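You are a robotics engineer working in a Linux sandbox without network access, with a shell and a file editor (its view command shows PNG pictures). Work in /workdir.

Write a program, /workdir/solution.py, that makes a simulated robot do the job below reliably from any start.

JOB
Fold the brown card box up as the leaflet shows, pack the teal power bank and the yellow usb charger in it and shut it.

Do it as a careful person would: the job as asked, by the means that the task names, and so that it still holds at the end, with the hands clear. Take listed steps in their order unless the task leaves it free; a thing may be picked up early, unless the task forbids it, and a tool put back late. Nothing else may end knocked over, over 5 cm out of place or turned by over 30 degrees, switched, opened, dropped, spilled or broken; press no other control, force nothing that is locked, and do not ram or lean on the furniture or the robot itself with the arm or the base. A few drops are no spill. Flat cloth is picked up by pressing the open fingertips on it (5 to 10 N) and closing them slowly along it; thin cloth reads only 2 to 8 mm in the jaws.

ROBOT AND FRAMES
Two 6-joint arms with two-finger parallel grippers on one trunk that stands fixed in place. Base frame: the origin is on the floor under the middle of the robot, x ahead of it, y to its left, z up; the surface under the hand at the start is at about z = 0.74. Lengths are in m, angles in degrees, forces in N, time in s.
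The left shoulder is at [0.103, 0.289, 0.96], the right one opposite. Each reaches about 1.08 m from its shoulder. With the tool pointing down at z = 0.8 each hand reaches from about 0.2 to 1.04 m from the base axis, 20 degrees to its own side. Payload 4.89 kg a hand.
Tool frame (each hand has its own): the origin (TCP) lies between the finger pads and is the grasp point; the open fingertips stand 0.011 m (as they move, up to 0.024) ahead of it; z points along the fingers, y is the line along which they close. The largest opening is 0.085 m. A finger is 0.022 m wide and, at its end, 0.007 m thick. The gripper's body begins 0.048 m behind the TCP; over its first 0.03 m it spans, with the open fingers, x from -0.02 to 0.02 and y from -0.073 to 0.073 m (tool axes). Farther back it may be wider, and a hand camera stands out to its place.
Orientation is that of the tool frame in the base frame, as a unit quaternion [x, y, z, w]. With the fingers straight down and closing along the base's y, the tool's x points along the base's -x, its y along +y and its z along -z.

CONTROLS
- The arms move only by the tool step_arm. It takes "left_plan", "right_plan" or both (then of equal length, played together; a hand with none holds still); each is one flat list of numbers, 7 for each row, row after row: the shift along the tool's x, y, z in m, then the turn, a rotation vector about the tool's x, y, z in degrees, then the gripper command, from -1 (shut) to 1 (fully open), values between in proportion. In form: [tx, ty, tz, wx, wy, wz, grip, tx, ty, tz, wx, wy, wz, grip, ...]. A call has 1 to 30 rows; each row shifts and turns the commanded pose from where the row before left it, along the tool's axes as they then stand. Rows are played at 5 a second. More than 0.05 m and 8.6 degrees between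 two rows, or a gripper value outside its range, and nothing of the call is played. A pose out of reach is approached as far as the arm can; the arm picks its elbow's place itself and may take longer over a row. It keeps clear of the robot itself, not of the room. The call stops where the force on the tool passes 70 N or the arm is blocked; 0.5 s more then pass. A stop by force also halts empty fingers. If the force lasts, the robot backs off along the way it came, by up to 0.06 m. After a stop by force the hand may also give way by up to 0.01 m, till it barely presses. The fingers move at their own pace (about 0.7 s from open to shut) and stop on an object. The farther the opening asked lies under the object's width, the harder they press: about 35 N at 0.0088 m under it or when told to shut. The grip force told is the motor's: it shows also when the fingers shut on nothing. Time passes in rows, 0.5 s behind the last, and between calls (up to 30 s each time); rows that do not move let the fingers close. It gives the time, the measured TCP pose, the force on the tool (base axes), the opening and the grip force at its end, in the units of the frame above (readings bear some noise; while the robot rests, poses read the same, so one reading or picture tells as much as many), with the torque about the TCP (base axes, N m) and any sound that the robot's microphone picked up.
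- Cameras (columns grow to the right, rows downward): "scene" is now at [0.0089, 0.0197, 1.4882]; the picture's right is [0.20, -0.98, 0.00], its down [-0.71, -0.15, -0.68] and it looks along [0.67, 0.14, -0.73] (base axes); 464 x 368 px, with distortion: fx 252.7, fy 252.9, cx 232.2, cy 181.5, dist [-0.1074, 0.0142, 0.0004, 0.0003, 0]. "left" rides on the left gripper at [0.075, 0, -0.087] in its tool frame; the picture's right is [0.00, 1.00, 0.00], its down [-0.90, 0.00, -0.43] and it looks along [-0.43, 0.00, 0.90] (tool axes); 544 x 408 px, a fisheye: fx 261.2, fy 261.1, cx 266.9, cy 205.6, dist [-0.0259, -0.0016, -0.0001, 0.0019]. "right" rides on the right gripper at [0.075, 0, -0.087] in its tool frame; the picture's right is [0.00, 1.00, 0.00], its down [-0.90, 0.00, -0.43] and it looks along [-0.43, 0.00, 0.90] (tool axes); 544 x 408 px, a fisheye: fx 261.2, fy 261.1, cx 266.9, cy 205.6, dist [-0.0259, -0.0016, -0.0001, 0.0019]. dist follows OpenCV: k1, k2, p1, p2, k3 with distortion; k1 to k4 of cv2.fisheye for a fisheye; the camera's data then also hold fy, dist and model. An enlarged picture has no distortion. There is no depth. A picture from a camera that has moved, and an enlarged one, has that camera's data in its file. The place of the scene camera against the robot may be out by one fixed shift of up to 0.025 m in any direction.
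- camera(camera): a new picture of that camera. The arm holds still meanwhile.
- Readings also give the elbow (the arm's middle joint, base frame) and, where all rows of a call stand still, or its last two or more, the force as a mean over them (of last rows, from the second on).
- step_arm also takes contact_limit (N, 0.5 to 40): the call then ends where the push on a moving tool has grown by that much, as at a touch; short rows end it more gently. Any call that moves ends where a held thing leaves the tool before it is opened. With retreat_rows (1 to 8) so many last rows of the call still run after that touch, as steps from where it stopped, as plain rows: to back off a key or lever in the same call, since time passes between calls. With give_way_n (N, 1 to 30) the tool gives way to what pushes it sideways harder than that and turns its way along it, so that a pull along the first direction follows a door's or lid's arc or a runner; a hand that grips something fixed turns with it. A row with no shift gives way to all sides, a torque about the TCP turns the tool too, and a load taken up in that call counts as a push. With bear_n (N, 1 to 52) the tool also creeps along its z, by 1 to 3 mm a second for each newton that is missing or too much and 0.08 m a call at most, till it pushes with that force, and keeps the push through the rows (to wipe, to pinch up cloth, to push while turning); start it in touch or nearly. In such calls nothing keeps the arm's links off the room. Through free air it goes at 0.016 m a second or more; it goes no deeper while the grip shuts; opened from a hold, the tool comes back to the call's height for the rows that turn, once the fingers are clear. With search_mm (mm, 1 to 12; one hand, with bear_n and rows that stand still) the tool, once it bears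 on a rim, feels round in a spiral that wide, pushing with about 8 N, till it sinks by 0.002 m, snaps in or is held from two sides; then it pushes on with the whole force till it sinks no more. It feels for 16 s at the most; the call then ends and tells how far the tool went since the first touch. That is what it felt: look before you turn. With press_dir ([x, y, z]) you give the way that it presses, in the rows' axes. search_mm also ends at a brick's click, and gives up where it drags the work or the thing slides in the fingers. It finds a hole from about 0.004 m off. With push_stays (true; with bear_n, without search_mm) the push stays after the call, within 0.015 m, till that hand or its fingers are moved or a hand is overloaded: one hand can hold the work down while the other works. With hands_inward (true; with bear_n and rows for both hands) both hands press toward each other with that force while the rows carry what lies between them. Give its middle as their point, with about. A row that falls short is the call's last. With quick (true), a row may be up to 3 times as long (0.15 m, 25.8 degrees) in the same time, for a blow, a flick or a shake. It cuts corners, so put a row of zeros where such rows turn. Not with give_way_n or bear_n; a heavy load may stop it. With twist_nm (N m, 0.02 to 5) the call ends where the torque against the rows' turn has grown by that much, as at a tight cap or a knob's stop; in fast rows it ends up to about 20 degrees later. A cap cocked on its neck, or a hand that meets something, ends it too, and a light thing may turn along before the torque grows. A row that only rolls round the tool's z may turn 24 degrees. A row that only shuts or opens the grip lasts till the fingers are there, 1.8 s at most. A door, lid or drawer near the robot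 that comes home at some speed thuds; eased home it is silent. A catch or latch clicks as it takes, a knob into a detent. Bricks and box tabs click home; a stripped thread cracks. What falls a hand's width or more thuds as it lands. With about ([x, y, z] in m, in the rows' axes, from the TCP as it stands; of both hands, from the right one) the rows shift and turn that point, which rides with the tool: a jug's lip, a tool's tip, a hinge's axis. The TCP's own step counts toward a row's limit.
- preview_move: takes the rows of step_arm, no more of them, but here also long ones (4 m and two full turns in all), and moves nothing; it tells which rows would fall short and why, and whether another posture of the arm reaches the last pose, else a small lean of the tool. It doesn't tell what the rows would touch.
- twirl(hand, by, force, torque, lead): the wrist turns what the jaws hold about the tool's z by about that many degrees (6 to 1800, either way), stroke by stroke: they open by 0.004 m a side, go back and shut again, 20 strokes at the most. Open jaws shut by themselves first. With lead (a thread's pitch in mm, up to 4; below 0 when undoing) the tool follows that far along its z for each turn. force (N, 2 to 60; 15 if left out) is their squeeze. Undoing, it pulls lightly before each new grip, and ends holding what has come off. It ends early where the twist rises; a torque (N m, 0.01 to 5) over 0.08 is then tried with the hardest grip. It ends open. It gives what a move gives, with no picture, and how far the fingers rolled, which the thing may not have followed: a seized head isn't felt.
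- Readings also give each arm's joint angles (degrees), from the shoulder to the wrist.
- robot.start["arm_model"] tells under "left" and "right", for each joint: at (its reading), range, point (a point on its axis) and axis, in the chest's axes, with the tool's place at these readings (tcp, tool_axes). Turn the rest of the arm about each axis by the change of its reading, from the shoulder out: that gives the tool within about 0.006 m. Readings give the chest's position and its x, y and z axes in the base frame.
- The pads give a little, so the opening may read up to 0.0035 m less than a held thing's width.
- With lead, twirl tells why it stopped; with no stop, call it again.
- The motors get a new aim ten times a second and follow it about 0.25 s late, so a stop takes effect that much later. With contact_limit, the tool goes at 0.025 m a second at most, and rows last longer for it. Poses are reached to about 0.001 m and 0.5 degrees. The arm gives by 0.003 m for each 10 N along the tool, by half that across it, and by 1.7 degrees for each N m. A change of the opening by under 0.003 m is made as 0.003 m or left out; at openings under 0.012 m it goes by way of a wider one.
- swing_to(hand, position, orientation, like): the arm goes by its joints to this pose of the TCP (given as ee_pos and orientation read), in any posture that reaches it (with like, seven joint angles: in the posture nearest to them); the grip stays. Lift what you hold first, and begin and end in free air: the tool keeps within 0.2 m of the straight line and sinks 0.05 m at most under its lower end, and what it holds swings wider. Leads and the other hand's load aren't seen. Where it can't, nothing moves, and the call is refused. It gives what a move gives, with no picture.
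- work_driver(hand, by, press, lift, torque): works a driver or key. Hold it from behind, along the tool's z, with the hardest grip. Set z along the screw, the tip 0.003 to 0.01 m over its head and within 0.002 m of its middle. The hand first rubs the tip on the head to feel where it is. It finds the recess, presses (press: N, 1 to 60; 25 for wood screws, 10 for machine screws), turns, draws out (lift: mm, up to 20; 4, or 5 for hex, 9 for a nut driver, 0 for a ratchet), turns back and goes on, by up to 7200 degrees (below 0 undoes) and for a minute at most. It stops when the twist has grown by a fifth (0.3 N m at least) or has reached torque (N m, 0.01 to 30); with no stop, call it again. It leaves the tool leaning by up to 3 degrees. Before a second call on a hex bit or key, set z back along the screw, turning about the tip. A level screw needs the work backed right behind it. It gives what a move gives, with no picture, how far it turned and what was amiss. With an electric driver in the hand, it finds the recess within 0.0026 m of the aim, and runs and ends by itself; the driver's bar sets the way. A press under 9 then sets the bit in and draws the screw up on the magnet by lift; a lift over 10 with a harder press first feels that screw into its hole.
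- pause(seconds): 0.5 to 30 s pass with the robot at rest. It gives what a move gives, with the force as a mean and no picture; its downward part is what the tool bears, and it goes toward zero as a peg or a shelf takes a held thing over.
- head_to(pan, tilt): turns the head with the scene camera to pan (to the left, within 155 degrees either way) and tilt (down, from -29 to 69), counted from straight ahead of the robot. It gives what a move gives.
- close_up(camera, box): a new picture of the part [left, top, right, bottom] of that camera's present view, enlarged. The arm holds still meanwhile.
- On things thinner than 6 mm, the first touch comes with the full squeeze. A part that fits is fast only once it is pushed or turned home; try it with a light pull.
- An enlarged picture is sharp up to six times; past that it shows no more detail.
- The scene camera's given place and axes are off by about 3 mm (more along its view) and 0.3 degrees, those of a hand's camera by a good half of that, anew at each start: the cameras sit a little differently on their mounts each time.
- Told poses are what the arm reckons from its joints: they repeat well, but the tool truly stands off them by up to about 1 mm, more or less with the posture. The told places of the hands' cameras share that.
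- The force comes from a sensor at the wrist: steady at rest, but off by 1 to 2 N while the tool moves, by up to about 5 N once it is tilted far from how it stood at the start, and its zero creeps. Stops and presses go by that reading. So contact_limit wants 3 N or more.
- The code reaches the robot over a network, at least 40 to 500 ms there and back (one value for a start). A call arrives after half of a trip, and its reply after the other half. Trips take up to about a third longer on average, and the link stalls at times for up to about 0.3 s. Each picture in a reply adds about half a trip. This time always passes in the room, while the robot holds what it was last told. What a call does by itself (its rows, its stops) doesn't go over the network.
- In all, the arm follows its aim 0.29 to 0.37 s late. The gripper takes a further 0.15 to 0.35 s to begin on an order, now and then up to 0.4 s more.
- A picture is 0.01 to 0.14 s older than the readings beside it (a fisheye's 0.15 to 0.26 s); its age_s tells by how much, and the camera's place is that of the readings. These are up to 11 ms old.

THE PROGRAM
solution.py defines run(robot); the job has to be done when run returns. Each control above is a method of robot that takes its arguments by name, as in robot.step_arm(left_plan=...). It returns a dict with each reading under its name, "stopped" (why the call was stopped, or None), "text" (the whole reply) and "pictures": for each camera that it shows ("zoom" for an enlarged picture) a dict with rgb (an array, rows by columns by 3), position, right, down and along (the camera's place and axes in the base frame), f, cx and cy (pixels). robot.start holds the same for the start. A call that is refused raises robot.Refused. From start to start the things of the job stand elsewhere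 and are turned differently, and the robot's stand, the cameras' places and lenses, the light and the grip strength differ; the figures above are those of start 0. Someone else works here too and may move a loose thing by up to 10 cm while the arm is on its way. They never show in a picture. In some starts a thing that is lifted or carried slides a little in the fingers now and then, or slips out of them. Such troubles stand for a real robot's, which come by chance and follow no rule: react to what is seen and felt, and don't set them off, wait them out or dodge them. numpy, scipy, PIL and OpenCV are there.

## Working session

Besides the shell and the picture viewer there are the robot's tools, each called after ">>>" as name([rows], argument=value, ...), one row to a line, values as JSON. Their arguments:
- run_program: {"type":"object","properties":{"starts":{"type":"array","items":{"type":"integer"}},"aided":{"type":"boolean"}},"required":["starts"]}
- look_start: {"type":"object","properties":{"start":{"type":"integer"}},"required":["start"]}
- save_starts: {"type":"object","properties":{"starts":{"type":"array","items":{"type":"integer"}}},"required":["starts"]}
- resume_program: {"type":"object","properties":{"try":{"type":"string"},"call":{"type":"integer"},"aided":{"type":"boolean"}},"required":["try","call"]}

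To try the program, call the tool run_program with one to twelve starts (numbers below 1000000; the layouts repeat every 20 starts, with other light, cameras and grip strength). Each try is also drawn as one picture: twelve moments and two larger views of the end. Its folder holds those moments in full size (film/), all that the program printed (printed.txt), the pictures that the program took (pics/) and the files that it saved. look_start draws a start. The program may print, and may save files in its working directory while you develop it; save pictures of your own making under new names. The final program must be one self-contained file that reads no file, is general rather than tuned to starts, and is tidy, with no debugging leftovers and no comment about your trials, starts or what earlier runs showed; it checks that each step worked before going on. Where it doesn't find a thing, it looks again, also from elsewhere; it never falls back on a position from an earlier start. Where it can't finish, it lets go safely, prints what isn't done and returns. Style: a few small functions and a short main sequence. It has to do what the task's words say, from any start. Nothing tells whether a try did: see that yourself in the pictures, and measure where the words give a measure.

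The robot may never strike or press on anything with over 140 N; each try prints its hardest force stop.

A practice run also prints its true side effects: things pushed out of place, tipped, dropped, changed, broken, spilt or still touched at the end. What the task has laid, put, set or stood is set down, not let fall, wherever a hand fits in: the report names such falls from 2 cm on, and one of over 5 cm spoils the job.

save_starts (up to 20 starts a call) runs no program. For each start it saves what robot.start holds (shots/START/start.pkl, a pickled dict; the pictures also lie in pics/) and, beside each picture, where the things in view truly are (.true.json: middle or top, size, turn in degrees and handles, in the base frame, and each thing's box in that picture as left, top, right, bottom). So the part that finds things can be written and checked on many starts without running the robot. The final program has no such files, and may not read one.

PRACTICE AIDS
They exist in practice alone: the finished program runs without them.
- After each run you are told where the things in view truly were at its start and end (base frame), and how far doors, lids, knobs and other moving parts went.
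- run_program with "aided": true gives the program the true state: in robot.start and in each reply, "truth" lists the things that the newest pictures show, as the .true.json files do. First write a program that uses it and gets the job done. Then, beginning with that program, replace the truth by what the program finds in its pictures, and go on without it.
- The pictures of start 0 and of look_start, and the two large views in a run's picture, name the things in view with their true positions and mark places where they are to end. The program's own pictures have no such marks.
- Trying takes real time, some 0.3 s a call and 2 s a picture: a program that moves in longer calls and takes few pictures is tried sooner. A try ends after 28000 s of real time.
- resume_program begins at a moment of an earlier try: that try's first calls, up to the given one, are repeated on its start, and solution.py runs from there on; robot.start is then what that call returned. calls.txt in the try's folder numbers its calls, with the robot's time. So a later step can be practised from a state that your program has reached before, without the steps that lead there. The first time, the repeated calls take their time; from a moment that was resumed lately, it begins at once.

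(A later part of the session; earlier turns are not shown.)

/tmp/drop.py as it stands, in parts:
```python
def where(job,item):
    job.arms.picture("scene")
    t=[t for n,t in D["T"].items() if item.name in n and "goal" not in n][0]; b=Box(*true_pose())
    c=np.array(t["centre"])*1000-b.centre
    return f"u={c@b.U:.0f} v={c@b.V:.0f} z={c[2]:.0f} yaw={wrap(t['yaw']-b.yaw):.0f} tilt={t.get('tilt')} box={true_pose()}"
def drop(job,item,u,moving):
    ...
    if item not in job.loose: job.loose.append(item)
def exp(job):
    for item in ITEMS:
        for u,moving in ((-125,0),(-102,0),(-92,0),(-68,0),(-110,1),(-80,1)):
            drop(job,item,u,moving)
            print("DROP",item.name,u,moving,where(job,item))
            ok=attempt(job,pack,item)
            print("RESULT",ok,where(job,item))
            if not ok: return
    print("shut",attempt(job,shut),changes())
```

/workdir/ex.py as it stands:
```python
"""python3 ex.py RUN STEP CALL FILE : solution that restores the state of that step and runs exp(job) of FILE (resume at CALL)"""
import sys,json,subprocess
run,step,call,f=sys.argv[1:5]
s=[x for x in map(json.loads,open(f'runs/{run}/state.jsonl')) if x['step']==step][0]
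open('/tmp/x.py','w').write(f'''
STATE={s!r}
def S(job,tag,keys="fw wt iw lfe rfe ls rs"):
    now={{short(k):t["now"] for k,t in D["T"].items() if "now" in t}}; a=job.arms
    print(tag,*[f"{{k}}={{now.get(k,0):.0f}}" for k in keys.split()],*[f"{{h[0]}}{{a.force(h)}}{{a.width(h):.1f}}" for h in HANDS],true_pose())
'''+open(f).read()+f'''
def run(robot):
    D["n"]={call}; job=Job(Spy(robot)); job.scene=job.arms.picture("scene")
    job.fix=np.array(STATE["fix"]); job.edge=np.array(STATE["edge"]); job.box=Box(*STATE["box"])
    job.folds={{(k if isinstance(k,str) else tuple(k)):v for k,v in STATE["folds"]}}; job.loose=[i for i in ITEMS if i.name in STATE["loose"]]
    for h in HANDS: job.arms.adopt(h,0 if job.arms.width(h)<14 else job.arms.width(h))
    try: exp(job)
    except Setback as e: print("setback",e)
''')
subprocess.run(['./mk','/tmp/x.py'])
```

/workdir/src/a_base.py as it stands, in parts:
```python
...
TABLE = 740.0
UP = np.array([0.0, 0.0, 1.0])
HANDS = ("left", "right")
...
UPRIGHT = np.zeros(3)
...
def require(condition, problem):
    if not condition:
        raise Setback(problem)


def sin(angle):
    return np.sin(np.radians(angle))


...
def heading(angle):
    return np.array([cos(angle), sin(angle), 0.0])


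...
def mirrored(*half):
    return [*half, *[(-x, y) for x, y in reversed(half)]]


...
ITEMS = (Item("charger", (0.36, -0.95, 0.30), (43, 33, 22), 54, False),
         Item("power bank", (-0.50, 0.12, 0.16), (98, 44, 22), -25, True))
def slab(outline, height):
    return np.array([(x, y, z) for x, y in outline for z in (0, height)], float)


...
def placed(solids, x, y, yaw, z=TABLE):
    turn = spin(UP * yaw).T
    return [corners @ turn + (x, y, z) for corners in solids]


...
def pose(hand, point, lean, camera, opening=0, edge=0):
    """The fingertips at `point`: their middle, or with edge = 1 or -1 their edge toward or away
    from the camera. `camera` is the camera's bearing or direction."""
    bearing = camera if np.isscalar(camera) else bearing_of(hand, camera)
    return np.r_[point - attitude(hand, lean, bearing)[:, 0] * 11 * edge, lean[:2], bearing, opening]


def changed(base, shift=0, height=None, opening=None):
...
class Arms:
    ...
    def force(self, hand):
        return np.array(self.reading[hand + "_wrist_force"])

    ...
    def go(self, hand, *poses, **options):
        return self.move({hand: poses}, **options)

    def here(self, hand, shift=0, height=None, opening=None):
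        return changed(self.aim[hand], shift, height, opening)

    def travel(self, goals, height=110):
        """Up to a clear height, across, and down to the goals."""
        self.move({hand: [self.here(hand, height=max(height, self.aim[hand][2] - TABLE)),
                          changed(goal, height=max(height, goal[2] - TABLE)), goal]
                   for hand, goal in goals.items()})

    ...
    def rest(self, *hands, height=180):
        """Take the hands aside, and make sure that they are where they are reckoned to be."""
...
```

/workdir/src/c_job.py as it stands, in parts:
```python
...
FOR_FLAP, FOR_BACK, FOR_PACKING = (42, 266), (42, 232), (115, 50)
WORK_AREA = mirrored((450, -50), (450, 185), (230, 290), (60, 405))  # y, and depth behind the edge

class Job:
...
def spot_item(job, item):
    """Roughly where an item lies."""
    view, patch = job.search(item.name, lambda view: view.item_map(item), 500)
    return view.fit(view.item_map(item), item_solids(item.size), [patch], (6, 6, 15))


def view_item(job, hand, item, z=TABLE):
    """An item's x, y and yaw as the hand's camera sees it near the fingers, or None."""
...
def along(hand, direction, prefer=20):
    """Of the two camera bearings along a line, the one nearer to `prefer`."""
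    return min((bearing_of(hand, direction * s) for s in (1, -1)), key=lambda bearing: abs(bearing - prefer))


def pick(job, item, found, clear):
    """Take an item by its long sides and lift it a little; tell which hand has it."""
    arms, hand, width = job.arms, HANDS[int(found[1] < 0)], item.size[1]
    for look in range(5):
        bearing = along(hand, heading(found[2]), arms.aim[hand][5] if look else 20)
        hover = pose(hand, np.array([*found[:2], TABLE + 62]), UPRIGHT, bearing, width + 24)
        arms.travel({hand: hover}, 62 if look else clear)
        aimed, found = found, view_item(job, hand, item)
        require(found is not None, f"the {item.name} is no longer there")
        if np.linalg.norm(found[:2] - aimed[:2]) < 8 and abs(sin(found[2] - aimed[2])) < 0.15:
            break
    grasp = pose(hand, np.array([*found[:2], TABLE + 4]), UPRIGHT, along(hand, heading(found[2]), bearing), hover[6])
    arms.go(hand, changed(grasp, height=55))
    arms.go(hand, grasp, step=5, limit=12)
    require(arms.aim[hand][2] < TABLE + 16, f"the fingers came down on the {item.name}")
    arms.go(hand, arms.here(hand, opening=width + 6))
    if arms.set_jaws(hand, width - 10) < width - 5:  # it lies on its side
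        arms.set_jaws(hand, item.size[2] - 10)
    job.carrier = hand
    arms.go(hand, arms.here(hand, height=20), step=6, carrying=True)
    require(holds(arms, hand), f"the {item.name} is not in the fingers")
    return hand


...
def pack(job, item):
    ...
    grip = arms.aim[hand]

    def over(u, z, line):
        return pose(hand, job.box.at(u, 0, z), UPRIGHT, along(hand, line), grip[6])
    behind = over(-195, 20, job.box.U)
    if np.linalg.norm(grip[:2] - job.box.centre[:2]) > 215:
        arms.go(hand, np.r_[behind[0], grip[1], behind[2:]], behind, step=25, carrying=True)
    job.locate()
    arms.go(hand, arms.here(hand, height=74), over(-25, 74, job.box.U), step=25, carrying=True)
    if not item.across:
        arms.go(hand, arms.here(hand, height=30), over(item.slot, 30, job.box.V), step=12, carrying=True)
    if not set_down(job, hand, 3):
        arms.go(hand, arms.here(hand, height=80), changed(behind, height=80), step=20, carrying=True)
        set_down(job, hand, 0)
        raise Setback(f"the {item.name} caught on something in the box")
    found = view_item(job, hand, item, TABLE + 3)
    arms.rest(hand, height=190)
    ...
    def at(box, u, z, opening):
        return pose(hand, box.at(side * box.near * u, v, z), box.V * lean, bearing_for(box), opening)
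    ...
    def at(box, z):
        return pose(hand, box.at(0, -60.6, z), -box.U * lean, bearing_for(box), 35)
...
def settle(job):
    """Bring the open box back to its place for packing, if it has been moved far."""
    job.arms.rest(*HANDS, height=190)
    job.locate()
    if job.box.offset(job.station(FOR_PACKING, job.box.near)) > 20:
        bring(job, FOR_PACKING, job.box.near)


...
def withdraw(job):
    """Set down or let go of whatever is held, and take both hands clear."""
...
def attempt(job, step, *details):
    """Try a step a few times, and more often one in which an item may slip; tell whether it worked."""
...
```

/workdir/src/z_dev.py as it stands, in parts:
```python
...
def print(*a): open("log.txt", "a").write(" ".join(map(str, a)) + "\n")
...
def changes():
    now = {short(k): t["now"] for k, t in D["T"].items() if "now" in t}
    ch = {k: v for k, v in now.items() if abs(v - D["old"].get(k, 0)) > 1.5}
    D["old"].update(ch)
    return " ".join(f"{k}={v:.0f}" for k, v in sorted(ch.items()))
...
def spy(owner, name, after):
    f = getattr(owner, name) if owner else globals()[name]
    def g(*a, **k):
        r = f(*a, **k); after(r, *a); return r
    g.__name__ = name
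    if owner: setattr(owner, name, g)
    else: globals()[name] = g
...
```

```bash
cd /workdir && cut -c1-200 runs/045_start28/log.txt; ./fl 045_start28 360 380 "bw" LR | cut -c1-200
```

```text
   [322] bw=45 fw=89 iw=93 lf=70 lfe=90 llw=92 ls=89 rfe=90 rlw=94 rs=90 wt=86
   [328] lbe=97
   [334] picked charger 32.800000000000004
DROP charger -125 0 u=-131 v=-27 z=16 yaw=8 tilt=90 box=[392.  53. 180.]
[342] t=799 pack charger | [392.  53. 180.] rbe=94
   [356] picked charger 22.1
   [359] in hand [('yuc', array([ 0.,  1., 13.]), 90.0, 90)]
   [363] set True [('yuc', array([  0.,   1., -56.]), 90.0, 90)]
RESULT True u=56 v=0 z=19 yaw=-90 tilt=90 box=[392.  53. 180.]
   [377] stopped in row 6 (left hand): the force on the tool changed by as much as was asked; the commanded pose now lies on the row's line, as far along as th
setback the fingers came down on the charger
360 step [392. 53. 180.] bw=45 [335.9 51.9 780.1][-0.2 0. 0.7]22.1 [ 450.2 -410.3 944.5][-0.5 0. 1.2]0.0
361 step [392. 53. 180.] bw=45 [336.2 51.7 772.1][-0.6 0. 1.9]22.1 [ 450.2 -410.3 944.4][-0.5 0.1 1.4]0.0
362 step [392. 53. 180.] bw=45 [336.2 51.7 770.3][-0.3 -0.1 0.3]30.0 [ 450.2 -410.3 944.4][-0.6 0.1 1.1]0.0
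363 step [392. 53. 180.] bw=45 [336.1 51.9 839.9][-0.5 -0.5 -0.1]30.0 [ 450.3 -410.3 944.4][-0.4 -0.1 1.2]0.0
364 paus [392. 53. 180.] bw=45 [336.1 51.7 840.1][-0.1 -0.1 0. ]30.0 [ 450.2 -410.3 944.4][-0.8 -0.2 0.9]0.0
365 came [392. 53. 180.] bw=45
366 step [392. 53. 180.] bw=45 [450.4 409.7 943.9][-0.2 -0.1 0.8]0.0 [ 450.2 -410.2 944.5][-0.6 -0.5 1.1]0.0
367 came [392. 53. 180.] bw=45
368 clos [392. 53. 180.] bw=45
369 came [392. 53. 180.] bw=45
370 step [392. 53. 180.] bw=45 [342.9 63.9 823. ][-0.7 -0.1 1.3]57.1 [ 450.1 -410.3 944.5][-0.3 -0.1 1.1]0.0
371 paus [392. 53. 180.] bw=45 [343.2 64.1 823.3][-0.6 -0.2 1.2]57.1 [ 450.2 -410.4 944.4][-0.6 -0.3 1. ]0.0
372 came [392. 53. 180.] bw=45
373 step [392. 53. 180.] bw=45 [333. 48.6 823.1][-0.1 0.3 0.5]57.1 [ 450.3 -410.2 944.4][-0.5 -0.1 1.1]0.0
374 paus [392. 53. 180.] bw=45 [333. 48.6 823.1][0.1 0.9 0.3]57.1 [ 450.3 -410.2 944.4][-0.7 -0.1 0.9]0.0
375 came [392. 53. 180.] bw=45
376 step [392. 53. 180.] bw=45 [334.2 50. 816. ][-0.8 0.3 1.6]57.1 [ 450.2 -410.3 944.4][-0.8 0.1 0.9]0.0
377 step [392. 53. 180.] bw=45 [335.4 50.6 799.5][0.8 0.1 2.6]57.7 [ 450.2 -410.3 944.4][-0.4 0.1 0.9]0.0
```

View /workdir/runs/045_start28/film.png

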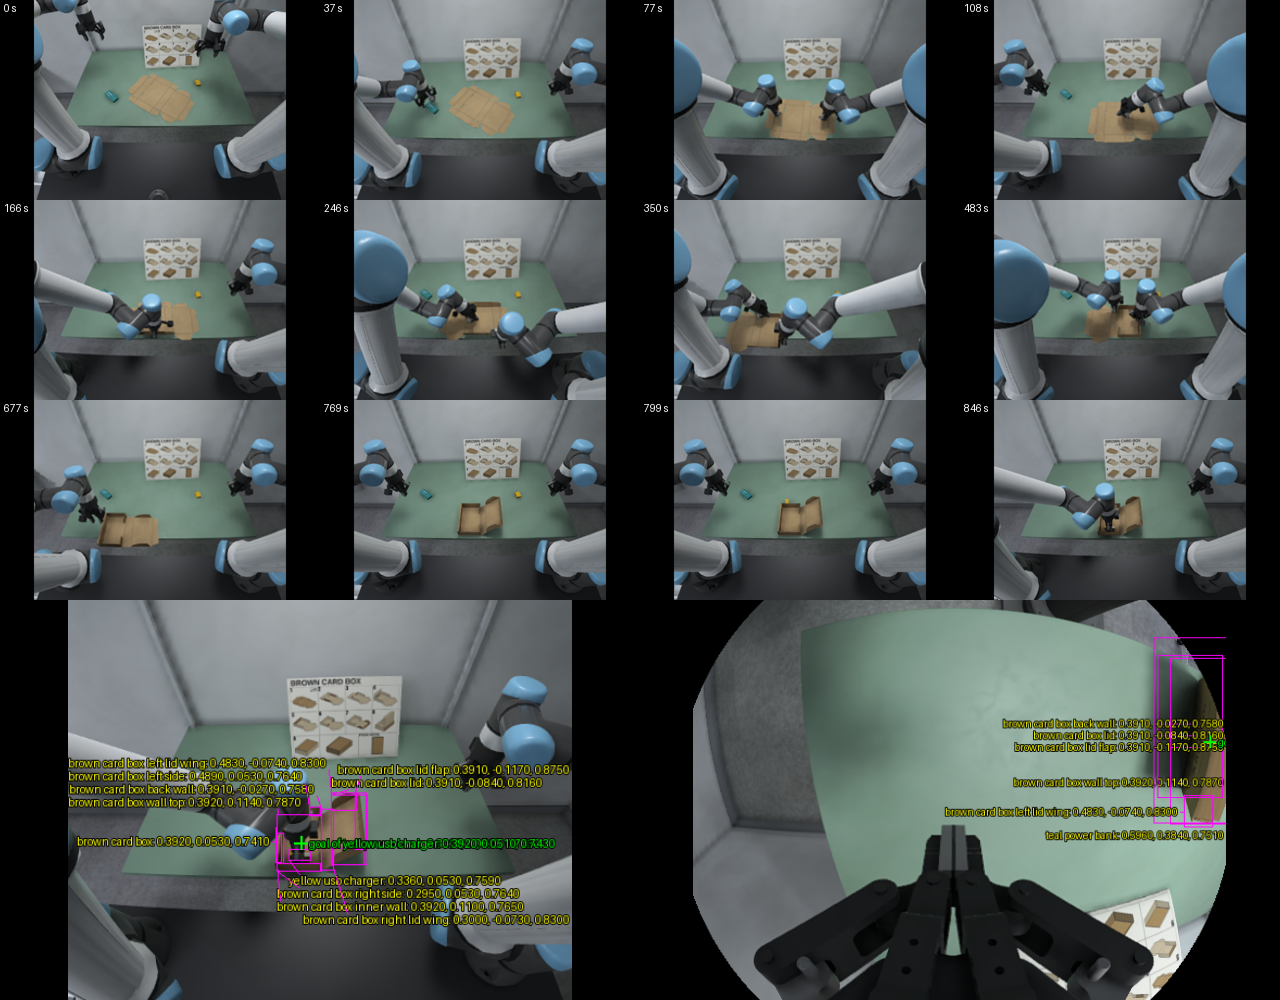

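```bash
cd /workdir && python3 - <<'P'
s=open('/tmp/drop.py').read()
open('/tmp/dropdefs.py','w').write(s[:s.index('def exp(job)')])
open('/tmp/draw.py','w').write(s[:s.index('def exp(job)')]+'''
def draw(job,item,press,u,v):
    arms=job.arms; settle(job); found=spot_item(job,item); hand=HANDS[int(found[1]<0)]
    arms.travel({hand:pose(hand,np.array([*found[:2],TABLE+62]),UPRIGHT,along(hand,heading(found[2])),57)},190)
    found=view_item(job,hand,item)
    top=pose(hand,np.array([*found[:2],TABLE+55]),UPRIGHT,along(hand,heading(found[2])))
    arms.go(hand,top,top)
    t=arms.go(hand,changed(top,height=15),step=2,limit=4)
    print("  touched",t,arms.aim[hand][2]-TABLE,arms.force(hand))
    arms.go(hand,arms.here(hand,-press*UP),step=2); print("  pressed",arms.force(hand))
    arms.go(hand,arms.here(hand,job.box.U*u+job.box.V*v),step=4); print("  drawn",arms.force(hand))
    arms.go(hand,arms.here(hand,height=75)); arms.rest(hand,height=190)
    print("DRAW",item.name,press,u,v,where(job,item))
def exp(job):
    c,p=ITEMS
    draw(job,c,1.5,-30,0); print(where(job,c))
    print(attempt(job,pack,c),where(job,c))
    draw(job,c,1,-30,0); draw(job,c,2.5,0,20); draw(job,c,1.5,30,-20)
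    print(attempt(job,pack,p),where(job,p))
    draw(job,p,1,0,15); draw(job,p,2.5,0,-15)
''')
P
python3 ex.py 041_start28 pack 321 /tmp/draw.py
```

```text
(no output)
```

>>> resume_program(try="041_start28", call=321, aided=true)

```text
start 28: the program ran to its end; ended at 974 s after 135 calls; force stops 0; side effects: none; picture: runs/046_start28/film.png
truly, at the start (base frame, m): brown card box middle [0.512, 0.03, 0.741], turned 146.0 degrees; teal power bank middle [0.478, 0.313, 0.751], turned -130.0 degrees; brown card box inside top [0.511, 0.028, 0.743], turned 146.0 degrees; yellow usb charger middle [0.595, -0.276, 0.751], turned -169.0 degrees; brown card box left lid wing middle [0.506, -0.173, 0.741], turned to 0.0 degrees (shut 90.0, open 0.0); brown card box left back ear middle [0.562, -0.108, 0.741], turned to 0.0 degrees (shut 90.0, open 0.0); brown card box lid flap middle [0.375, -0.174, 0.741], turned to 0.0 degrees (shut 90.0, open 0.0); brown card box lid middle [0.418, -0.11, 0.741], turned to -0.0 degrees (shut 90.0, open 0.0); brown card box left side middle [0.61, -0.037, 0.741], turned to 0.0 degrees (shut 90.0, open 0.0); brown card box back wall middle [0.463, -0.042, 0.741], turned to -0.0 degrees (shut 90.0, open 0.0); leaflet middle [0.85, -0.102, 0.873], turned -86.0 degrees; brown card box inner wall middle [0.589, 0.144, 0.741], turned to 0.0 degrees (shut 90.0, open 0.0); brown card box wall top middle [0.574, 0.123, 0.741], turned to -0.0 degrees (shut 90.0, open 0.0); brown card box left front ear middle [0.66, 0.037, 0.741], turned to -0.0 degrees (shut 90.0, open 0.0); brown card box right lid wing middle [0.326, -0.052, 0.741], turned to 0.0 degrees (shut 90.0, open 0.0); brown card box right front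 ear middle [0.463, 0.17, 0.741], turned to -0.0 degrees (shut 90.0, open 0.0)
truly, at the end (base frame, m): brown card box middle [0.392, 0.053, 0.741], turned 180.0 degrees; teal power bank middle [0.418, 0.053, 0.754], turned 179.0 degrees; brown card box inside top [0.392, 0.051, 0.743], turned 180.0 degrees; yellow usb charger middle [0.336, 0.058, 0.754], turned -91.0 degrees; brown card box lid flap middle [0.391, -0.117, 0.875], turned to 69.8 degrees (shut 90.0, open 0.0); brown card box wall top middle [0.392, 0.114, 0.787], turned to 85.6 degrees (shut 90.0, open 0.0); brown card box front wall middle [0.392, 0.117, 0.764], turned to 89.4 degrees (shut 90.0, open 0.0); brown card box inner wall middle [0.392, 0.11, 0.765], turned to 93.4 degrees (shut 90.0, open 0.0); brown card box lid middle [0.391, -0.084, 0.816], turned to 0.6 degrees (shut 90.0, open 0.0); brown card box left lid wing middle [0.483, -0.074, 0.83], turned to 91.8 degrees (shut 90.0, open 0.0); brown card box right front ear middle [0.324, 0.114, 0.764], turned to 89.6 degrees (shut 90.0, open 0.0); brown card box right lid wing middle [0.301, -0.074, 0.83], turned to 94.4 degrees (shut 90.0, open 0.0); brown card box left side middle [0.489, 0.053, 0.764], turned to 89.3 degrees (shut 90.0, open 0.0); brown card box right side middle [0.295, 0.053, 0.764], turned to 90.2 degrees (shut 90.0, open 0.0); brown card box back wall middle [0.392, -0.027, 0.758], turned to 45.3 degrees (shut 90.0, open 0.0); brown card box left back ear middle [0.463, -0.005, 0.764], turned to 97.1 degrees (shut 90.0, open 0.0)
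truly, parts that move: brown card box left lid wing turns from 90 (shut) to 0 (open) degrees: 0 at the start, 0 to 91.8 on the way, 91.8 at the end; brown card box left back ear turns from 90 (shut) to 0 (open) degrees: 0 at the start, 0 to 97.2 on the way, 97.1 at the end; brown card box lid flap turns from 90 (shut) to 0 (open) degrees: 0 at the start, 0 to 69.8 on the way, 69.8 at the end; brown card box lid turns from 90 (shut) to 0 (open) degrees: -0 at the start, -0 to 0.6 on the way, 0.6 at the end; brown card box left side turns from 90 (shut) to 0 (open) degrees: 0 at the start, 0 to 89.3 on the way, 89.3 at the end; brown card box back wall turns from 90 (shut) to 0 (open) degrees: -0 at the start, -0 to 45.4 on the way, 45.3 at the end; brown card box inner wall turns from 90 (shut) to 0 (open) degrees: 0 at the start, 0 to 93.4 on the way, 93.4 at the end; brown card box wall top turns from 90 (shut) to 0 (open) degrees: -0 at the start, -0 to 85.6 on the way, 85.6 at the end
```

```bash
cd /workdir && grep -v "force on the tool changed" runs/046_start28/log.txt | cut -c1-200
```

```text
   [322] bw=45 fw=89 iw=93 lbe=97 lf=70 llw=92 ls=89 rlw=94 rs=90 wt=86
   [328] rbe=94
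  touched True 22.183313801463555 [-0.5  0.1  1.4]
  pressed [-1.7  0.1  6.7]
  drawn [-2.  -0.5  4.9]
DRAW charger 1.5 -30 0 u=-233 v=328 z=11 yaw=11 tilt=0 box=[392.  53. 180.]
u=-233 v=328 z=11 yaw=11 tilt=0 box=[392.  53. 180.]
[337] t=788 pack charger | [392.  53. 180.] 
   [347] picked charger 32.800000000000004
   [348] stopped in row 5 (right hand): the held thing left the tool; the commanded pose is now the measured one
Setback in pack: it slipped out of the fingers.
   [363] picked charger 32.800000000000004
   [367] in hand [('yuc', array([2., 5., 7.]), -90.0, 0)]
   [371] set True [('yuc', array([  2.,   5., -61.]), -91.0, 0)]
True u=54 v=-4 z=14 yaw=89 tilt=0 box=[392.  53. 180.]
  touched True 25.38364432762546 [-0.2  0.1  1.3]
  pressed [-0.6  0.5  3.7]
  drawn [-2.  -0.8  4.2]
DRAW charger 1 -30 0 u=25 v=-3 z=14 yaw=89 tilt=0 box=[392.  53. 180.]
  touched True 25.183266490971278 [-0.4  0.1  0.9]
  pressed [-1.8  0.5  6.5]
  drawn [0.1 2.5 6.3]
DRAW charger 2.5 0 20 u=25 v=16 z=14 yaw=89 tilt=0 box=[392.  53. 180.]
  touched True 25.18321924470058 [-0.6  0.   1.3]
  pressed [-0.8  0.2  4.1]
  drawn [ 1.6 -1.2  5.2]
DRAW charger 1.5 30 -20 u=56 v=-5 z=14 yaw=89 tilt=0 box=[392.  53. 180.]
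[411] t=904 pack power bank | [392.  53. 180.] 
   [421] picked power bank 44.0
   [424] in hand [('tpb', array([-0.,  1.,  8.]), 180.0, 0), ('yuc', array([-79.,   6., -60.]), -91.0, 0)]
   [428] set True [('tpb', array([  1.,   1., -61.]), 180.0, 0)]
True u=-24 v=-0 z=14 yaw=0 tilt=0 box=[392.  53. 180.]
  touched True 25.183266477034067 [-0.3  0.3  1.5]
  pressed [-0.6  0.7  3.5]
  drawn [-0.5  2.6  4.2]
DRAW power bank 1 0 15 u=-24 v=13 z=14 yaw=-1 tilt=0 box=[392.  53. 180.]
  touched True 25.08345537142202 [-0.9 -0.1  1.3]
  pressed [-1.5  0.1  6. ]
  drawn [-0.4 -2.3  5.1]
DRAW power bank 2.5 0 -15 u=-26 v=-0 z=14 yaw=-1 tilt=0 box=[392.  53. 180.]
```

```bash
cd /workdir && python3 - <<'P'
s=open('src/c_job.py').read()
old=s[s.index('def pick(job, item, found, clear):'):s.index('    arms.go(hand, changed(grasp, height=55))')]
new='''def hover_over(job, hand, item, found, clear):
    """Centre the open fingers over an item by the hand's camera; tell where it lies."""
    arms = job.arms
    for look in range(5):
        bearing = along(hand, heading(found[2]), arms.aim[hand][5] if look else 20)
        hover = pose(hand, np.array([*found[:2], TABLE + 62]), UPRIGHT, bearing, item.size[1] + 24)
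        arms.travel({hand: hover}, 62 if look else clear)
        aimed, found = found, view_item(job, hand, item)
        require(found is not None, f"the {item.name} is no longer there")
        if np.linalg.norm(found[:2] - aimed[:2]) < 8 and abs(sin(found[2] - aimed[2])) < 0.15:
            break
    return found


def past_walls(box, points):
    """How far points lie outside the box's walls; below 0 for those inside."""
    return np.maximum(abs((points - box.centre) @ box.U) - 96.5, abs((points - box.centre) @ box.V) - 60)


def is_cramped(box, item, found):
    """Whether a wall stands where the fingers have to go."""
    span = np.linspace(-1, 1, 9) * (item.size[1] / 2 + 26)
    fingers = placed([slab([(x, y) for x in (-16, 16) for y in span], 0)], *found)[0]
    return past_walls(box, fingers).min() < 8 and past_walls(box, fingers).max() > -7


def draw_clear(job, hand, found):
    """Draw an item away from the box's walls with a fingertip on its top; tell where to."""
    arms, box, middle = job.arms, job.box, np.array([*found[:2], TABLE])
    away = (middle - box.centre) / np.linalg.norm(middle - box.centre)
    shift = box.at(CROSSING, 0) - middle if past_walls(box, middle) < 0 else 45 * away
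    above = pose(hand, middle + 62 * UP, UPRIGHT, arms.aim[hand][5])
    arms.go(hand, above, above)
    require(arms.go(hand, changed(above, height=15), step=2, limit=4), "the fingertip missed the item")
    arms.go(hand, arms.here(hand, -1.5 * UP), arms.here(hand, shift - 1.5 * UP), step=4)
    arms.go(hand, arms.here(hand, height=62))
    return found + np.r_[shift[:2], 0]


def pick(job, item, found, clear):
    """Take an item by its long sides and lift it a little; tell which hand has it."""
    arms, hand, width = job.arms, HANDS[int(found[1] < 0)], item.size[1]
    found = hover_over(job, hand, item, found, clear)
    if is_cramped(job.box, item, found):
        found = hover_over(job, hand, item, draw_clear(job, hand, found), 62)
        require(not is_cramped(job.box, item, found), f"the {item.name} lies too close to a wall")
    bearing = along(hand, heading(found[2]), arms.aim[hand][5])
    grasp = pose(hand, np.array([*found[:2], TABLE + 4]), UPRIGHT, bearing, width + 24)
'''
s=s.replace(old,new)
s=s.replace("over(-25, 74, job.box.U)","over(CROSSING, 74, job.box.U)")
s=s.replace('''WORK_AREA = mirrored(''','''CROSSING = -25  # how far from the box's middle toward the robot an item is lowered into it
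WORK_AREA = mirrored(''')
open('src/c_job.py','w').write(s)
P
cat /tmp/dropdefs.py > /tmp/drop.py; cat >> /tmp/drop.py <<'E'
spy(None,"draw_clear",lambda r,job,hand,found: print("   drew",found,r))
def exp(job):
    for item in ITEMS:
        for u,moving in ((-102,0),(-92,0),(-68,0),(-110,1),(-80,1),(-25,0)):
            for k in range(4):
                try: drop(job,item,u,moving); break
                except Setback as e: print("  in drop:",e); withdraw(job)
            print("DROP",item.name,u,moving,where(job,item))
            ok=attempt(job,pack,item)
            print("RESULT",ok,where(job,item))
            if not ok: return
    print("shut",attempt(job,shut),changes())
E
python3 ex.py 041_start28 pack 321 /tmp/drop.py
```

```text
(no output)
```

>>> resume_program(try="041_start28", call=321, aided=true)

```text
start 28: the program ran to its end; ended at 1951 s after 753 calls; force stops 0; side effects: teal power bank was let fall 4 cm into its place; picture: runs/047_start28/film.png
truly, at the start (base frame, m): brown card box middle [0.512, 0.03, 0.741], turned 146.0 degrees; teal power bank middle [0.478, 0.313, 0.751], turned -130.0 degrees; brown card box inside top [0.511, 0.028, 0.743], turned 146.0 degrees; yellow usb charger middle [0.595, -0.276, 0.751], turned -169.0 degrees; brown card box left lid wing middle [0.506, -0.173, 0.741], turned to 0.0 degrees (shut 90.0, open 0.0); brown card box left back ear middle [0.562, -0.108, 0.741], turned to 0.0 degrees (shut 90.0, open 0.0); brown card box lid flap middle [0.375, -0.174, 0.741], turned to 0.0 degrees (shut 90.0, open 0.0); brown card box lid middle [0.418, -0.11, 0.741], turned to -0.0 degrees (shut 90.0, open 0.0); brown card box left side middle [0.61, -0.037, 0.741],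 turned to 0.0 degrees (shut 90.0, open 0.0); brown card box back wall middle [0.463, -0.042, 0.741], turned to -0.0 degrees (shut 90.0, open 0.0); leaflet middle [0.85, -0.102, 0.873], turned -86.0 degrees; brown card box inner wall middle [0.589, 0.144, 0.741], turned to 0.0 degrees (shut 90.0, open 0.0); brown card box wall top middle [0.574, 0.123, 0.741], turned to -0.0 degrees (shut 90.0, open 0.0); brown card box left front ear middle [0.66, 0.037, 0.741], turned to -0.0 degrees (shut 90.0, open 0.0); brown card box right lid wing middle [0.326, -0.052, 0.741], turned to 0.0 degrees (shut 90.0, open 0.0); brown card box right front ear middle [0.463, 0.17, 0.741], turned to -0.0 degrees (shut 90.0, open 0.0)
truly, at the end (base frame, m): brown card box middle [0.382, 0.066, 0.741], turned 180.0 degrees; teal power bank middle [0.404, 0.065, 0.754], turned 179.0 degrees; brown card box inside top [0.382, 0.064, 0.743], turned 180.0 degrees; yellow usb charger middle [0.313, 0.077, 0.754], turned -90.0 degrees; brown card box wall top middle [0.383, 0.127, 0.787], turned to 89.7 degrees (shut 90.0, open 0.0); brown card box front wall middle [0.383, 0.13, 0.764], turned to 89.3 degrees (shut 90.0, open 0.0); brown card box inner wall middle [0.383, 0.123, 0.764], turned to 89.4 degrees (shut 90.0, open 0.0); brown card box lid flap middle [0.383, 0.119, 0.769], turned to 87.2 degrees (shut 90.0, open 0.0); brown card box left side middle [0.479, 0.065, 0.764], turned to 89.4 degrees (shut 90.0, open 0.0); brown card box left lid wing middle [0.474, 0.061, 0.77], turned to 91.3 degrees (shut 90.0, open 0.0); brown card box lid middle [0.382, 0.059, 0.787], turned to 92.3 degrees (shut 90.0, open 0.0); brown card box right lid wing middle [0.291, 0.062, 0.77], turned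 to 93.8 degrees (shut 90.0, open 0.0); brown card box right side middle [0.286, 0.067, 0.764], turned to 90.0 degrees (shut 90.0, open 0.0); brown card box left back ear middle [0.453, 0.004, 0.764], turned to 89.3 degrees (shut 90.0, open 0.0)
truly, parts that move: brown card box left lid wing turns from 90 (shut) to 0 (open) degrees: 0 at the start, 0 to 91.8 on the way, 91.3 at the end; brown card box left back ear turns from 90 (shut) to 0 (open) degrees: 0 at the start, 0 to 97.2 on the way, 89.3 at the end; brown card box lid flap turns from 90 (shut) to 0 (open) degrees: 0 at the start, 0 to 107.9 on the way, 87.2 at the end; brown card box lid turns from 90 (shut) to 0 (open) degrees: -0 at the start, -0 to 92.3 on the way, 92.3 at the end; brown card box left side turns from 90 (shut) to 0 (open) degrees: 0 at the start, 0 to 89.4 on the way, 89.4 at the end; brown card box back wall turns from 90 (shut) to 0 (open) degrees: -0 at the start, -0 to 90.8 on the way, 87.1 at the end; brown card box inner wall turns from 90 (shut) to 0 (open) degrees: 0 at the start, 0 to 93.5 on the way, 89.4 at the end; brown card box wall top turns from 90 (shut) to 0 (open) degrees: -0 at the start, -0 to 89.7 on the way, 89.7 at the end
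```

```bash
cd /workdir && grep -v "force on the tool changed\|in hand\|\] set True\| t=.* pack" runs/047_start28/log.txt | cut -c1-170
```

```text
   [322] bw=45 fw=89 iw=93 lbe=97 lf=70 llw=92 ls=89 rlw=94 rs=90 wt=86
   [328] rbe=94
   [334] picked charger 32.800000000000004
DROP charger -102 0 u=-115 v=3 z=29 yaw=0 tilt=75 box=[390.  53. 180.]
   [354] lfe=90
   drew [498.1  32.5 264.1] [542.4  24.8 264.1]
   [370] picked charger 32.800000000000004
RESULT True u=57 v=-7 z=14 yaw=90 tilt=180 box=[390.  53. 180.]
   drew [334.2  48.   90.6] [413.   51.8  90.6]
   [398] picked charger 32.800000000000004
DROP charger -92 0 u=-71 v=2 z=29 yaw=-179 tilt=124 box=[390.  53. 180.]
   drew [481.3  52.7 -85.6] [413.1  51.6 -85.6]
Setback in pack: the charger lies too close to a wall.
   drew [ 464.5   52.  -179.2] [ 413.2   51.6 -179.2]
   [457] picked charger 33.300000000000004
RESULT True u=55 v=-10 z=14 yaw=90 tilt=180 box=[390.  53. 180.]
   drew [335.   50.5  90.7] [413.6  51.4  90.7]
   [485] picked charger 33.300000000000004
DROP charger -68 0 u=-53 v=5 z=14 yaw=-179 tilt=180 box=[390.  53. 180.]
   [502] picked charger 32.800000000000004
RESULT True u=55 v=-11 z=14 yaw=90 tilt=180 box=[ 390.   53. -180.]
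   drew [335.5  50.9  90.6] [413.6  51.7  90.6]
   [530] picked charger 32.800000000000004
DROP charger -110 1 u=-137 v=39 z=11 yaw=-128 tilt=180 box=[ 389.   53. -180.]
   drew [530.1  21.7  52.9] [574.2  12.5  52.9]
   [554] picked charger 32.800000000000004
RESULT True u=56 v=-7 z=14 yaw=90 tilt=180 box=[ 389.   53. -180.]
   drew [333.8  47.3  88.2] [412.3  51.9  88.2]
   [583] picked charger 33.300000000000004
DROP charger -80 1 u=-64 v=4 z=14 yaw=-177 tilt=180 box=[ 389.   53. -180.]
   drew [ 464.9   50.1 -176.8] [ 412.5   51.5 -176.8]
   [611] picked charger 32.800000000000004
RESULT True u=56 v=-9 z=14 yaw=90 tilt=180 box=[ 389.   53. -180.]
   drew [332.1  57.1  89.4] [412.5  51.5  89.4]
   [636] rfe=90
   [645] picked charger 32.800000000000004
DROP charger -25 0 u=-10 v=5 z=14 yaw=-179 tilt=180 box=[ 389.   53. -180.]
   [662] picked charger 32.800000000000004
RESULT True u=56 v=-9 z=14 yaw=90 tilt=180 box=[ 388.   53. -180.]
   [683] picked power bank 44.0
DROP power bank -102 0 u=-132 v=3 z=37 yaw=0 tilt=35 box=[ 385.   53. -180.]
   [714] picked power bank 44.0
RESULT True u=-20 v=2 z=14 yaw=179 tilt=0 box=[ 385.   53. -179.]
   [734] picked power bank 44.0
DROP power bank -92 0 u=-53 v=6 z=36 yaw=-180 tilt=28 box=[ 385.   53. -179.]
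   drew [ 464.4   47.4 -180. ] [ 407.2   51.7 -180. ]
   [766] picked power bank 44.0
RESULT True u=-22 v=2 z=14 yaw=-180 tilt=0 box=[ 385.   53. -179.]
   [786] picked power bank 44.0
DROP power bank -68 0 u=-58 v=2 z=37 yaw=-180 tilt=30 box=[ 385.   53. -179.]
   drew [470.1  51.5  -1. ] [407.1  51.8  -1. ]
   [817] picked power bank 44.0
RESULT True u=-23 v=2 z=14 yaw=179 tilt=0 box=[ 385.   53. -179.]
   [840] picked power bank 44.0
DROP power bank -110 1 u=-132 v=5 z=37 yaw=-180 tilt=35 box=[ 384.   53. -179.]
   [870] picked power bank 44.0
RESULT True u=-21 v=3 z=14 yaw=0 tilt=0 box=[ 384.   54. -179.]
   [891] picked power bank 44.0
   [892] stopped in row 10 (left hand): the held thing left the tool; the commanded pose is now the measured one
DROP power bank -80 1 u=-161 v=29 z=11 yaw=6 tilt=0 box=[ 382.   53. -179.]
   [913] picked power bank 44.0
RESULT True u=-25 v=2 z=14 yaw=-1 tilt=0 box=[ 382.   53. -179.]
   [933] picked power bank 44.0
DROP power bank -25 0 u=-22 v=1 z=14 yaw=-3 tilt=0 box=[ 382.   53. -179.]
   [954] picked power bank 44.0
   [955] locate err [-3.6 -1.9 -0.7] agree 0.99 moved 1
RESULT True u=-22 v=2 z=14 yaw=-1 tilt=0 box=[ 382.   53. -179.]
[964] t=1733 shut | [ 382.   53. -179.] 
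   [991] bw=86 iw=90 l=78 lbe=90 lf=96 rbe=90 wt=89
   [992] stopped in row 5 (left hand): the held thing left the tool; the commanded pose is now the measured one
   [996] bw=51 l=45 lf=70
Setback in shut: the lid has sprung open.
   [1029] bw=86 l=78 lf=96 rlw=99
   [1030] stopped in row 5 (left hand): the held thing left the tool; the commanded pose is now the measured one
   [1034] bw=51 l=45 lf=70 rlw=94
   [1036] locate err [-1.5 -2.5 -1.2] agree 0.95 moved 5
Setback in shut: the lid has sprung open.
   [1043] locate err [-1.9 -2.5 -1.2] agree 0.95 moved 0
   [1046] locate err [-1.1 -2.7 -1.2] agree 0.94 moved 1
   [1067] bw=87 l=92 lf=87
   [1074] measured ('lid', 90.0) 
shut True 
```

```bash
cd /workdir; ./fl 047_start28 978 997 "bw l lf llw rlw" LR | cut -c1-210; echo; ./fl 047_start28 1020 1034 "bw l lf llw rlw" L | cut -c1-210; echo; ./fl 047_start28 1054 1072 "bw l lf llw rlw" L | cut -c1-210; grep -a "\[99[0-4]\]\|\[10[23][0-9]\]" runs/047_start28/log.txt | cut -c1-200
```

```text
978 step [ 382. 55. -180.] bw=91 l=59 lf=70 llw=92 rlw=94 [378.7 107.6 832.9][-0.5 -0.6 1.9]74.5 [378.1 -28. 796.1][-2.3 -0.9 0.8]0.0
979 step [ 382. 57. -180.] bw=91 l=64 lf=70 llw=92 rlw=94 [378.7 106.1 843.9][-0.8 1. 2.1]74.5 [378.2 -27.9 796.2][-2.3 -1.2 0.8]0.0
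980 step [ 382. 62. -180.] bw=90 l=63 lf=74 llw=92 rlw=94 [378.8 91.1 848.8][-1.8 1.8 2.4]44.5 [378.1 -27.9 796.2][-2.3 -1.3 0.9]0.0
981 step [ 383. 56. -180.] bw=85 l=70 lf=87 llw=92 rlw=94 [379.3 91.4 845.6][-0.6 1.9 1.8]33.9 [378.1 -28.1 796.2][-2.3 -1.8 1. ]0.0
982 step [ 382. 56. -180.] bw=85 l=71 lf=96 llw=92 rlw=94 [379. 92.7 843.1][-0.4 2.6 2.4]31.1 [378.1 -28.3 796.2][-2.6 -3.6 1. ]0.0
983 step [ 383. 56. -180.] bw=86 l=73 lf=106 llw=92 rlw=94 [379.1 94. 839.4][-1.2 4.1 3. ]29.1 [378.1 -28. 796.3][-2.1 -4.8 0.8]0.0
984 step [ 382. 56. -180.] bw=86 l=77 lf=107 llw=92 rlw=94 [378.9 97.4 831.3][-0.1 3.9 1.6]29.1 [378.1 -28. 796.3][-3.2 -5. 2.2]0.0
985 step [ 382. 56. -180.] bw=86 l=77 lf=106 llw=92 rlw=94 [379. 99.9 827.1][-1. 2.7 9.9]30.5 [378.1 -27.8 796.4][-2. -3.9 0.9]0.0
986 step [ 382. 56. -180.] bw=86 l=77 lf=100 llw=92 rlw=94 [379.3 102.1 824.2][-4.1 2.4 20.4]33.6 [377.9 -27.5 796.5][-2. -2. 1.2]0.0
987 step [ 383. 61. -180.] bw=87 l=76 lf=96 llw=92 rlw=95 [379.9 93.4 832.3][-1.2 -1.7 14.8]38.4 [378.1 -27.6 796.3][-2.3 -1.1 1. ]0.0
988 step [ 383. 61. -180.] bw=87 l=76 lf=97 llw=92 rlw=95 [379.9 93.3 832.4][-1.5 0.6 15.9]38.4 [377.8 -88.2 806.2][-2.5 -0.9 1. ]0.0
989 step [ 383. 61. -180.] bw=89 l=75 lf=101 llw=92 rlw=95 [379.8 88.7 829.5][-1.2 -2.4 18.7]43.7 [377.9 -88.1 806.2][-2.4 -0.6 0.8]0.0
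990 step [ 383. 61. -180.] bw=88 l=75 lf=96 llw=92 rlw=96 [380. 90.9 824.6][-0.1 6.2 19.9]43.1 [377.9 -87.9 806.2][-2.2 -0.8 0.9]0.0
991 paus [ 383. 60. -180.] bw=86 l=78 lf=96 llw=92 rlw=96 [379.7 90.5 821.3][-0.9 2.7 13.1]41.2 [377.9 -87.9 806.2][-2.1 -0.8 1.1]0.0
992 step [ 382. 58. -180.] bw=85 l=78 lf=89 llw=92 rlw=96 [378.6 88.9 830.2][-0.9 1.5 3.3]37.2 [378. -87.9 806.1][-2.1 -1. 1.2]0.0
993 step [ 383. 58. -180.] bw=85 l=78 lf=89 llw=92 rlw=96 [379.4 89. 830. ][-2.3 -0.1 4.7]37.5 [378. -88. 806.1][-2.3 -0.8 1.1]0.0
994 step [ 383. 58. -180.] bw=84 l=69 lf=70 llw=92 rlw=94 [379.3 91. 847.3][-0.2 0.7 2.2]70.3 [378. -87.9 806.1][-2.5 -0.8 0.8]0.0
995 step [ 383. 59. -180.] bw=51 l=45 lf=70 llw=92 rlw=94 [449.9 410. 944.2][-0.4 0.3 1.4]0.0 [ 450. -410.2 944.1][-1.7 -0.9 1.7]0.0
996 paus [ 383. 59. -180.] bw=51 l=45 lf=70 llw=92 rlw=94 [450.1 409.9 944.1][0. 0.5 1.1]0.0 [ 450.2 -410. 943.9][-1.5 -1. 1.2]0.0
997 clos [ 383. 59. -180.] bw=51 l=45 lf=70 llw=92 rlw=94

1020 step [ 383. 60. -180.] bw=87 l=70 lf=100 llw=92 rlw=94 [382. 97.5 842.1][-0.3 3.6 2.5]30.8
1021 step [ 383. 60. -180.] bw=87 l=72 lf=105 llw=92 rlw=94 [381.8 100.3 837.7][-0.6 3.7 2.4]28.8
1022 step [ 383. 60. -180.] bw=87 l=76 lf=108 llw=92 rlw=94 [381.9 102.9 830.3][0.1 4. 3.2]28.3
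1023 step [ 383. 60. -180.] bw=88 l=76 lf=106 llw=92 rlw=94 [382.2 105.2 826.3][-3.3 1.9 14.3]30.5
1024 step [ 383. 60. -180.] bw=88 l=76 lf=100 llw=92 rlw=95 [382.4 107.2 824. ][-5.3 2. 24. ]33.6
1025 step [383. 66. 180.] bw=89 l=75 lf=101 llw=92 rlw=96 [382.2 98. 830.8][-0.8 -1.8 15.6]40.0
1026 step [383. 66. 180.] bw=89 l=74 lf=104 llw=92 rlw=96 [382.2 98.1 830.7][-0.6 -0.9 15.3]40.0
1027 step [383. 66. 180.] bw=90 l=74 lf=100 llw=92 rlw=96 [382.5 94.7 827.3][-2.2 2.3 15.8]45.1
1028 step [383. 66. 180.] bw=87 l=77 lf=96 llw=92 rlw=97 [382.8 96.2 820.5][-0.8 5.7 16.9]42.3
1029 paus [383. 66. 180.] bw=86 l=78 lf=96 llw=92 rlw=99 [382.8 95.7 820. ][-0.6 2. 13.8]42.0
1030 step [382. 63. 180.] bw=86 l=78 lf=92 llw=92 rlw=98 [381.9 95. 828.5][-0.7 2. 3.8]37.5
1031 step [382. 63. 180.] bw=86 l=78 lf=92 llw=92 rlw=98 [381.7 95.2 829.9][-0.6 1.3 4. ]37.2
1032 step [382. 63. 180.] bw=84 l=69 lf=70 llw=92 rlw=94 [381. 96.2 847.2][-0.6 1.1 2. ]70.8
1033 step [382. 64. 180.] bw=51 l=45 lf=70 llw=91 rlw=94 [449.9 410.2 944.3][-0.9 -0.2 1.3]0.0
1034 paus [382. 64. 180.] bw=51 l=45 lf=70 llw=91 rlw=94 [449.9 409.9 944.3][-1. 0. 1.7]0.0

1054 step [383. 65. 179.] bw=87 l=64 lf=70 llw=91 rlw=94 [381.9 117.8 831.5][-0.2 -0.1 2.2]74.5
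1055 step [383. 65. 179.] bw=89 l=68 lf=70 llw=91 rlw=94 [381.6 116.9 842.5][-1.1 0.8 2. ]74.5
1056 step [383. 65. 179.] bw=87 l=68 lf=70 llw=91 rlw=94 [381.5 101.9 847.6][-0.8 0.7 1.5]44.0
1057 step [383. 65. 179.] bw=87 l=70 lf=83 llw=91 rlw=94 [381.6 102.2 843.8][-0.9 2.3 2.2]33.6
1058 step [383. 65. 179.] bw=86 l=72 lf=95 llw=91 rlw=94 [381.7 103.1 842. ][-1. 3.5 2.1]31.1
1059 step [382. 65. 180.] bw=86 l=74 lf=102 llw=91 rlw=94 [381.4 105.1 837.8][1.4 3.9 2.6]28.8
1060 step [382. 65. 180.] bw=86 l=78 lf=103 llw=91 rlw=94 [381.7 108. 830.1][-0.5 4.4 2.7]29.1
1061 step [382. 65. 180.] bw=86 l=82 lf=103 llw=91 rlw=94 [381.8 110.6 822.5][-0.3 3.7 1.7]28.8
1062 step [383. 65. 179.] bw=87 l=84 lf=100 llw=91 rlw=94 [381.8 113.1 817. ][-0.8 3.1 2.4]28.8
1063 step [382. 66. 180.] bw=86 l=84 lf=92 llw=91 rlw=94 [381.1 105.1 824.8][-0.4 0.6 0.5]35.3
1064 step [382. 66. 180.] bw=86 l=84 lf=92 llw=91 rlw=94 [381.1 105.1 824.8][-0.4 0.3 1.1]35.3
1065 step [382. 66. 180.] bw=87 l=88 lf=90 llw=91 rlw=94 [381.4 101.9 822.2][-1. 0.9 1.3]35.3
1066 step [382. 66. 180.] bw=87 l=92 lf=87 llw=91 rlw=94 [381.1 101.5 815.9][-0.6 0.9 3.1]35.3
1067 paus [382. 66. 180.] bw=87 l=92 lf=87 llw=91 rlw=94 [381.1 101.5 815.9][-0.3 1. 2.5]35.3
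1068 step [382. 66. 180.] bw=87 l=92 lf=87 llw=91 rlw=94 [381. 99.5 828.8][-0.8 1. 0.7]35.3
1069 step [382. 66. 180.] bw=87 l=92 lf=87 llw=91 rlw=94 [381.1 101.5 845.9][-0.7 0.5 0.8]70.3
1070 step [382. 66. 180.] bw=87 l=92 lf=87 llw=91 rlw=94 [450.3 410.2 943.7][-0.5 0.4 1.3]0.0
1071 paus [382. 66. 180.] bw=87 l=92 lf=87 llw=91 rlw=94 [450.3 410.1 943.7][-0.5 0.3 1.1]0.0
1072 clos [382. 66. 180.] bw=87 l=92 lf=87 llw=91 rlw=94
   [991] bw=86 iw=90 l=78 lbe=90 lf=96 rbe=90 wt=89
   [992] stopped in row 5 (left hand): the held thing left the tool; the commanded pose is now the measured one
   [1029] bw=86 l=78 lf=96 rlw=99
   [1030] stopped in row 5 (left hand): the held thing left the tool; the commanded pose is now the measured one
   [1034] bw=51 l=45 lf=70 rlw=94
   [1036] locate err [-1.5 -2.5 -1.2] agree 0.95 moved 5
```

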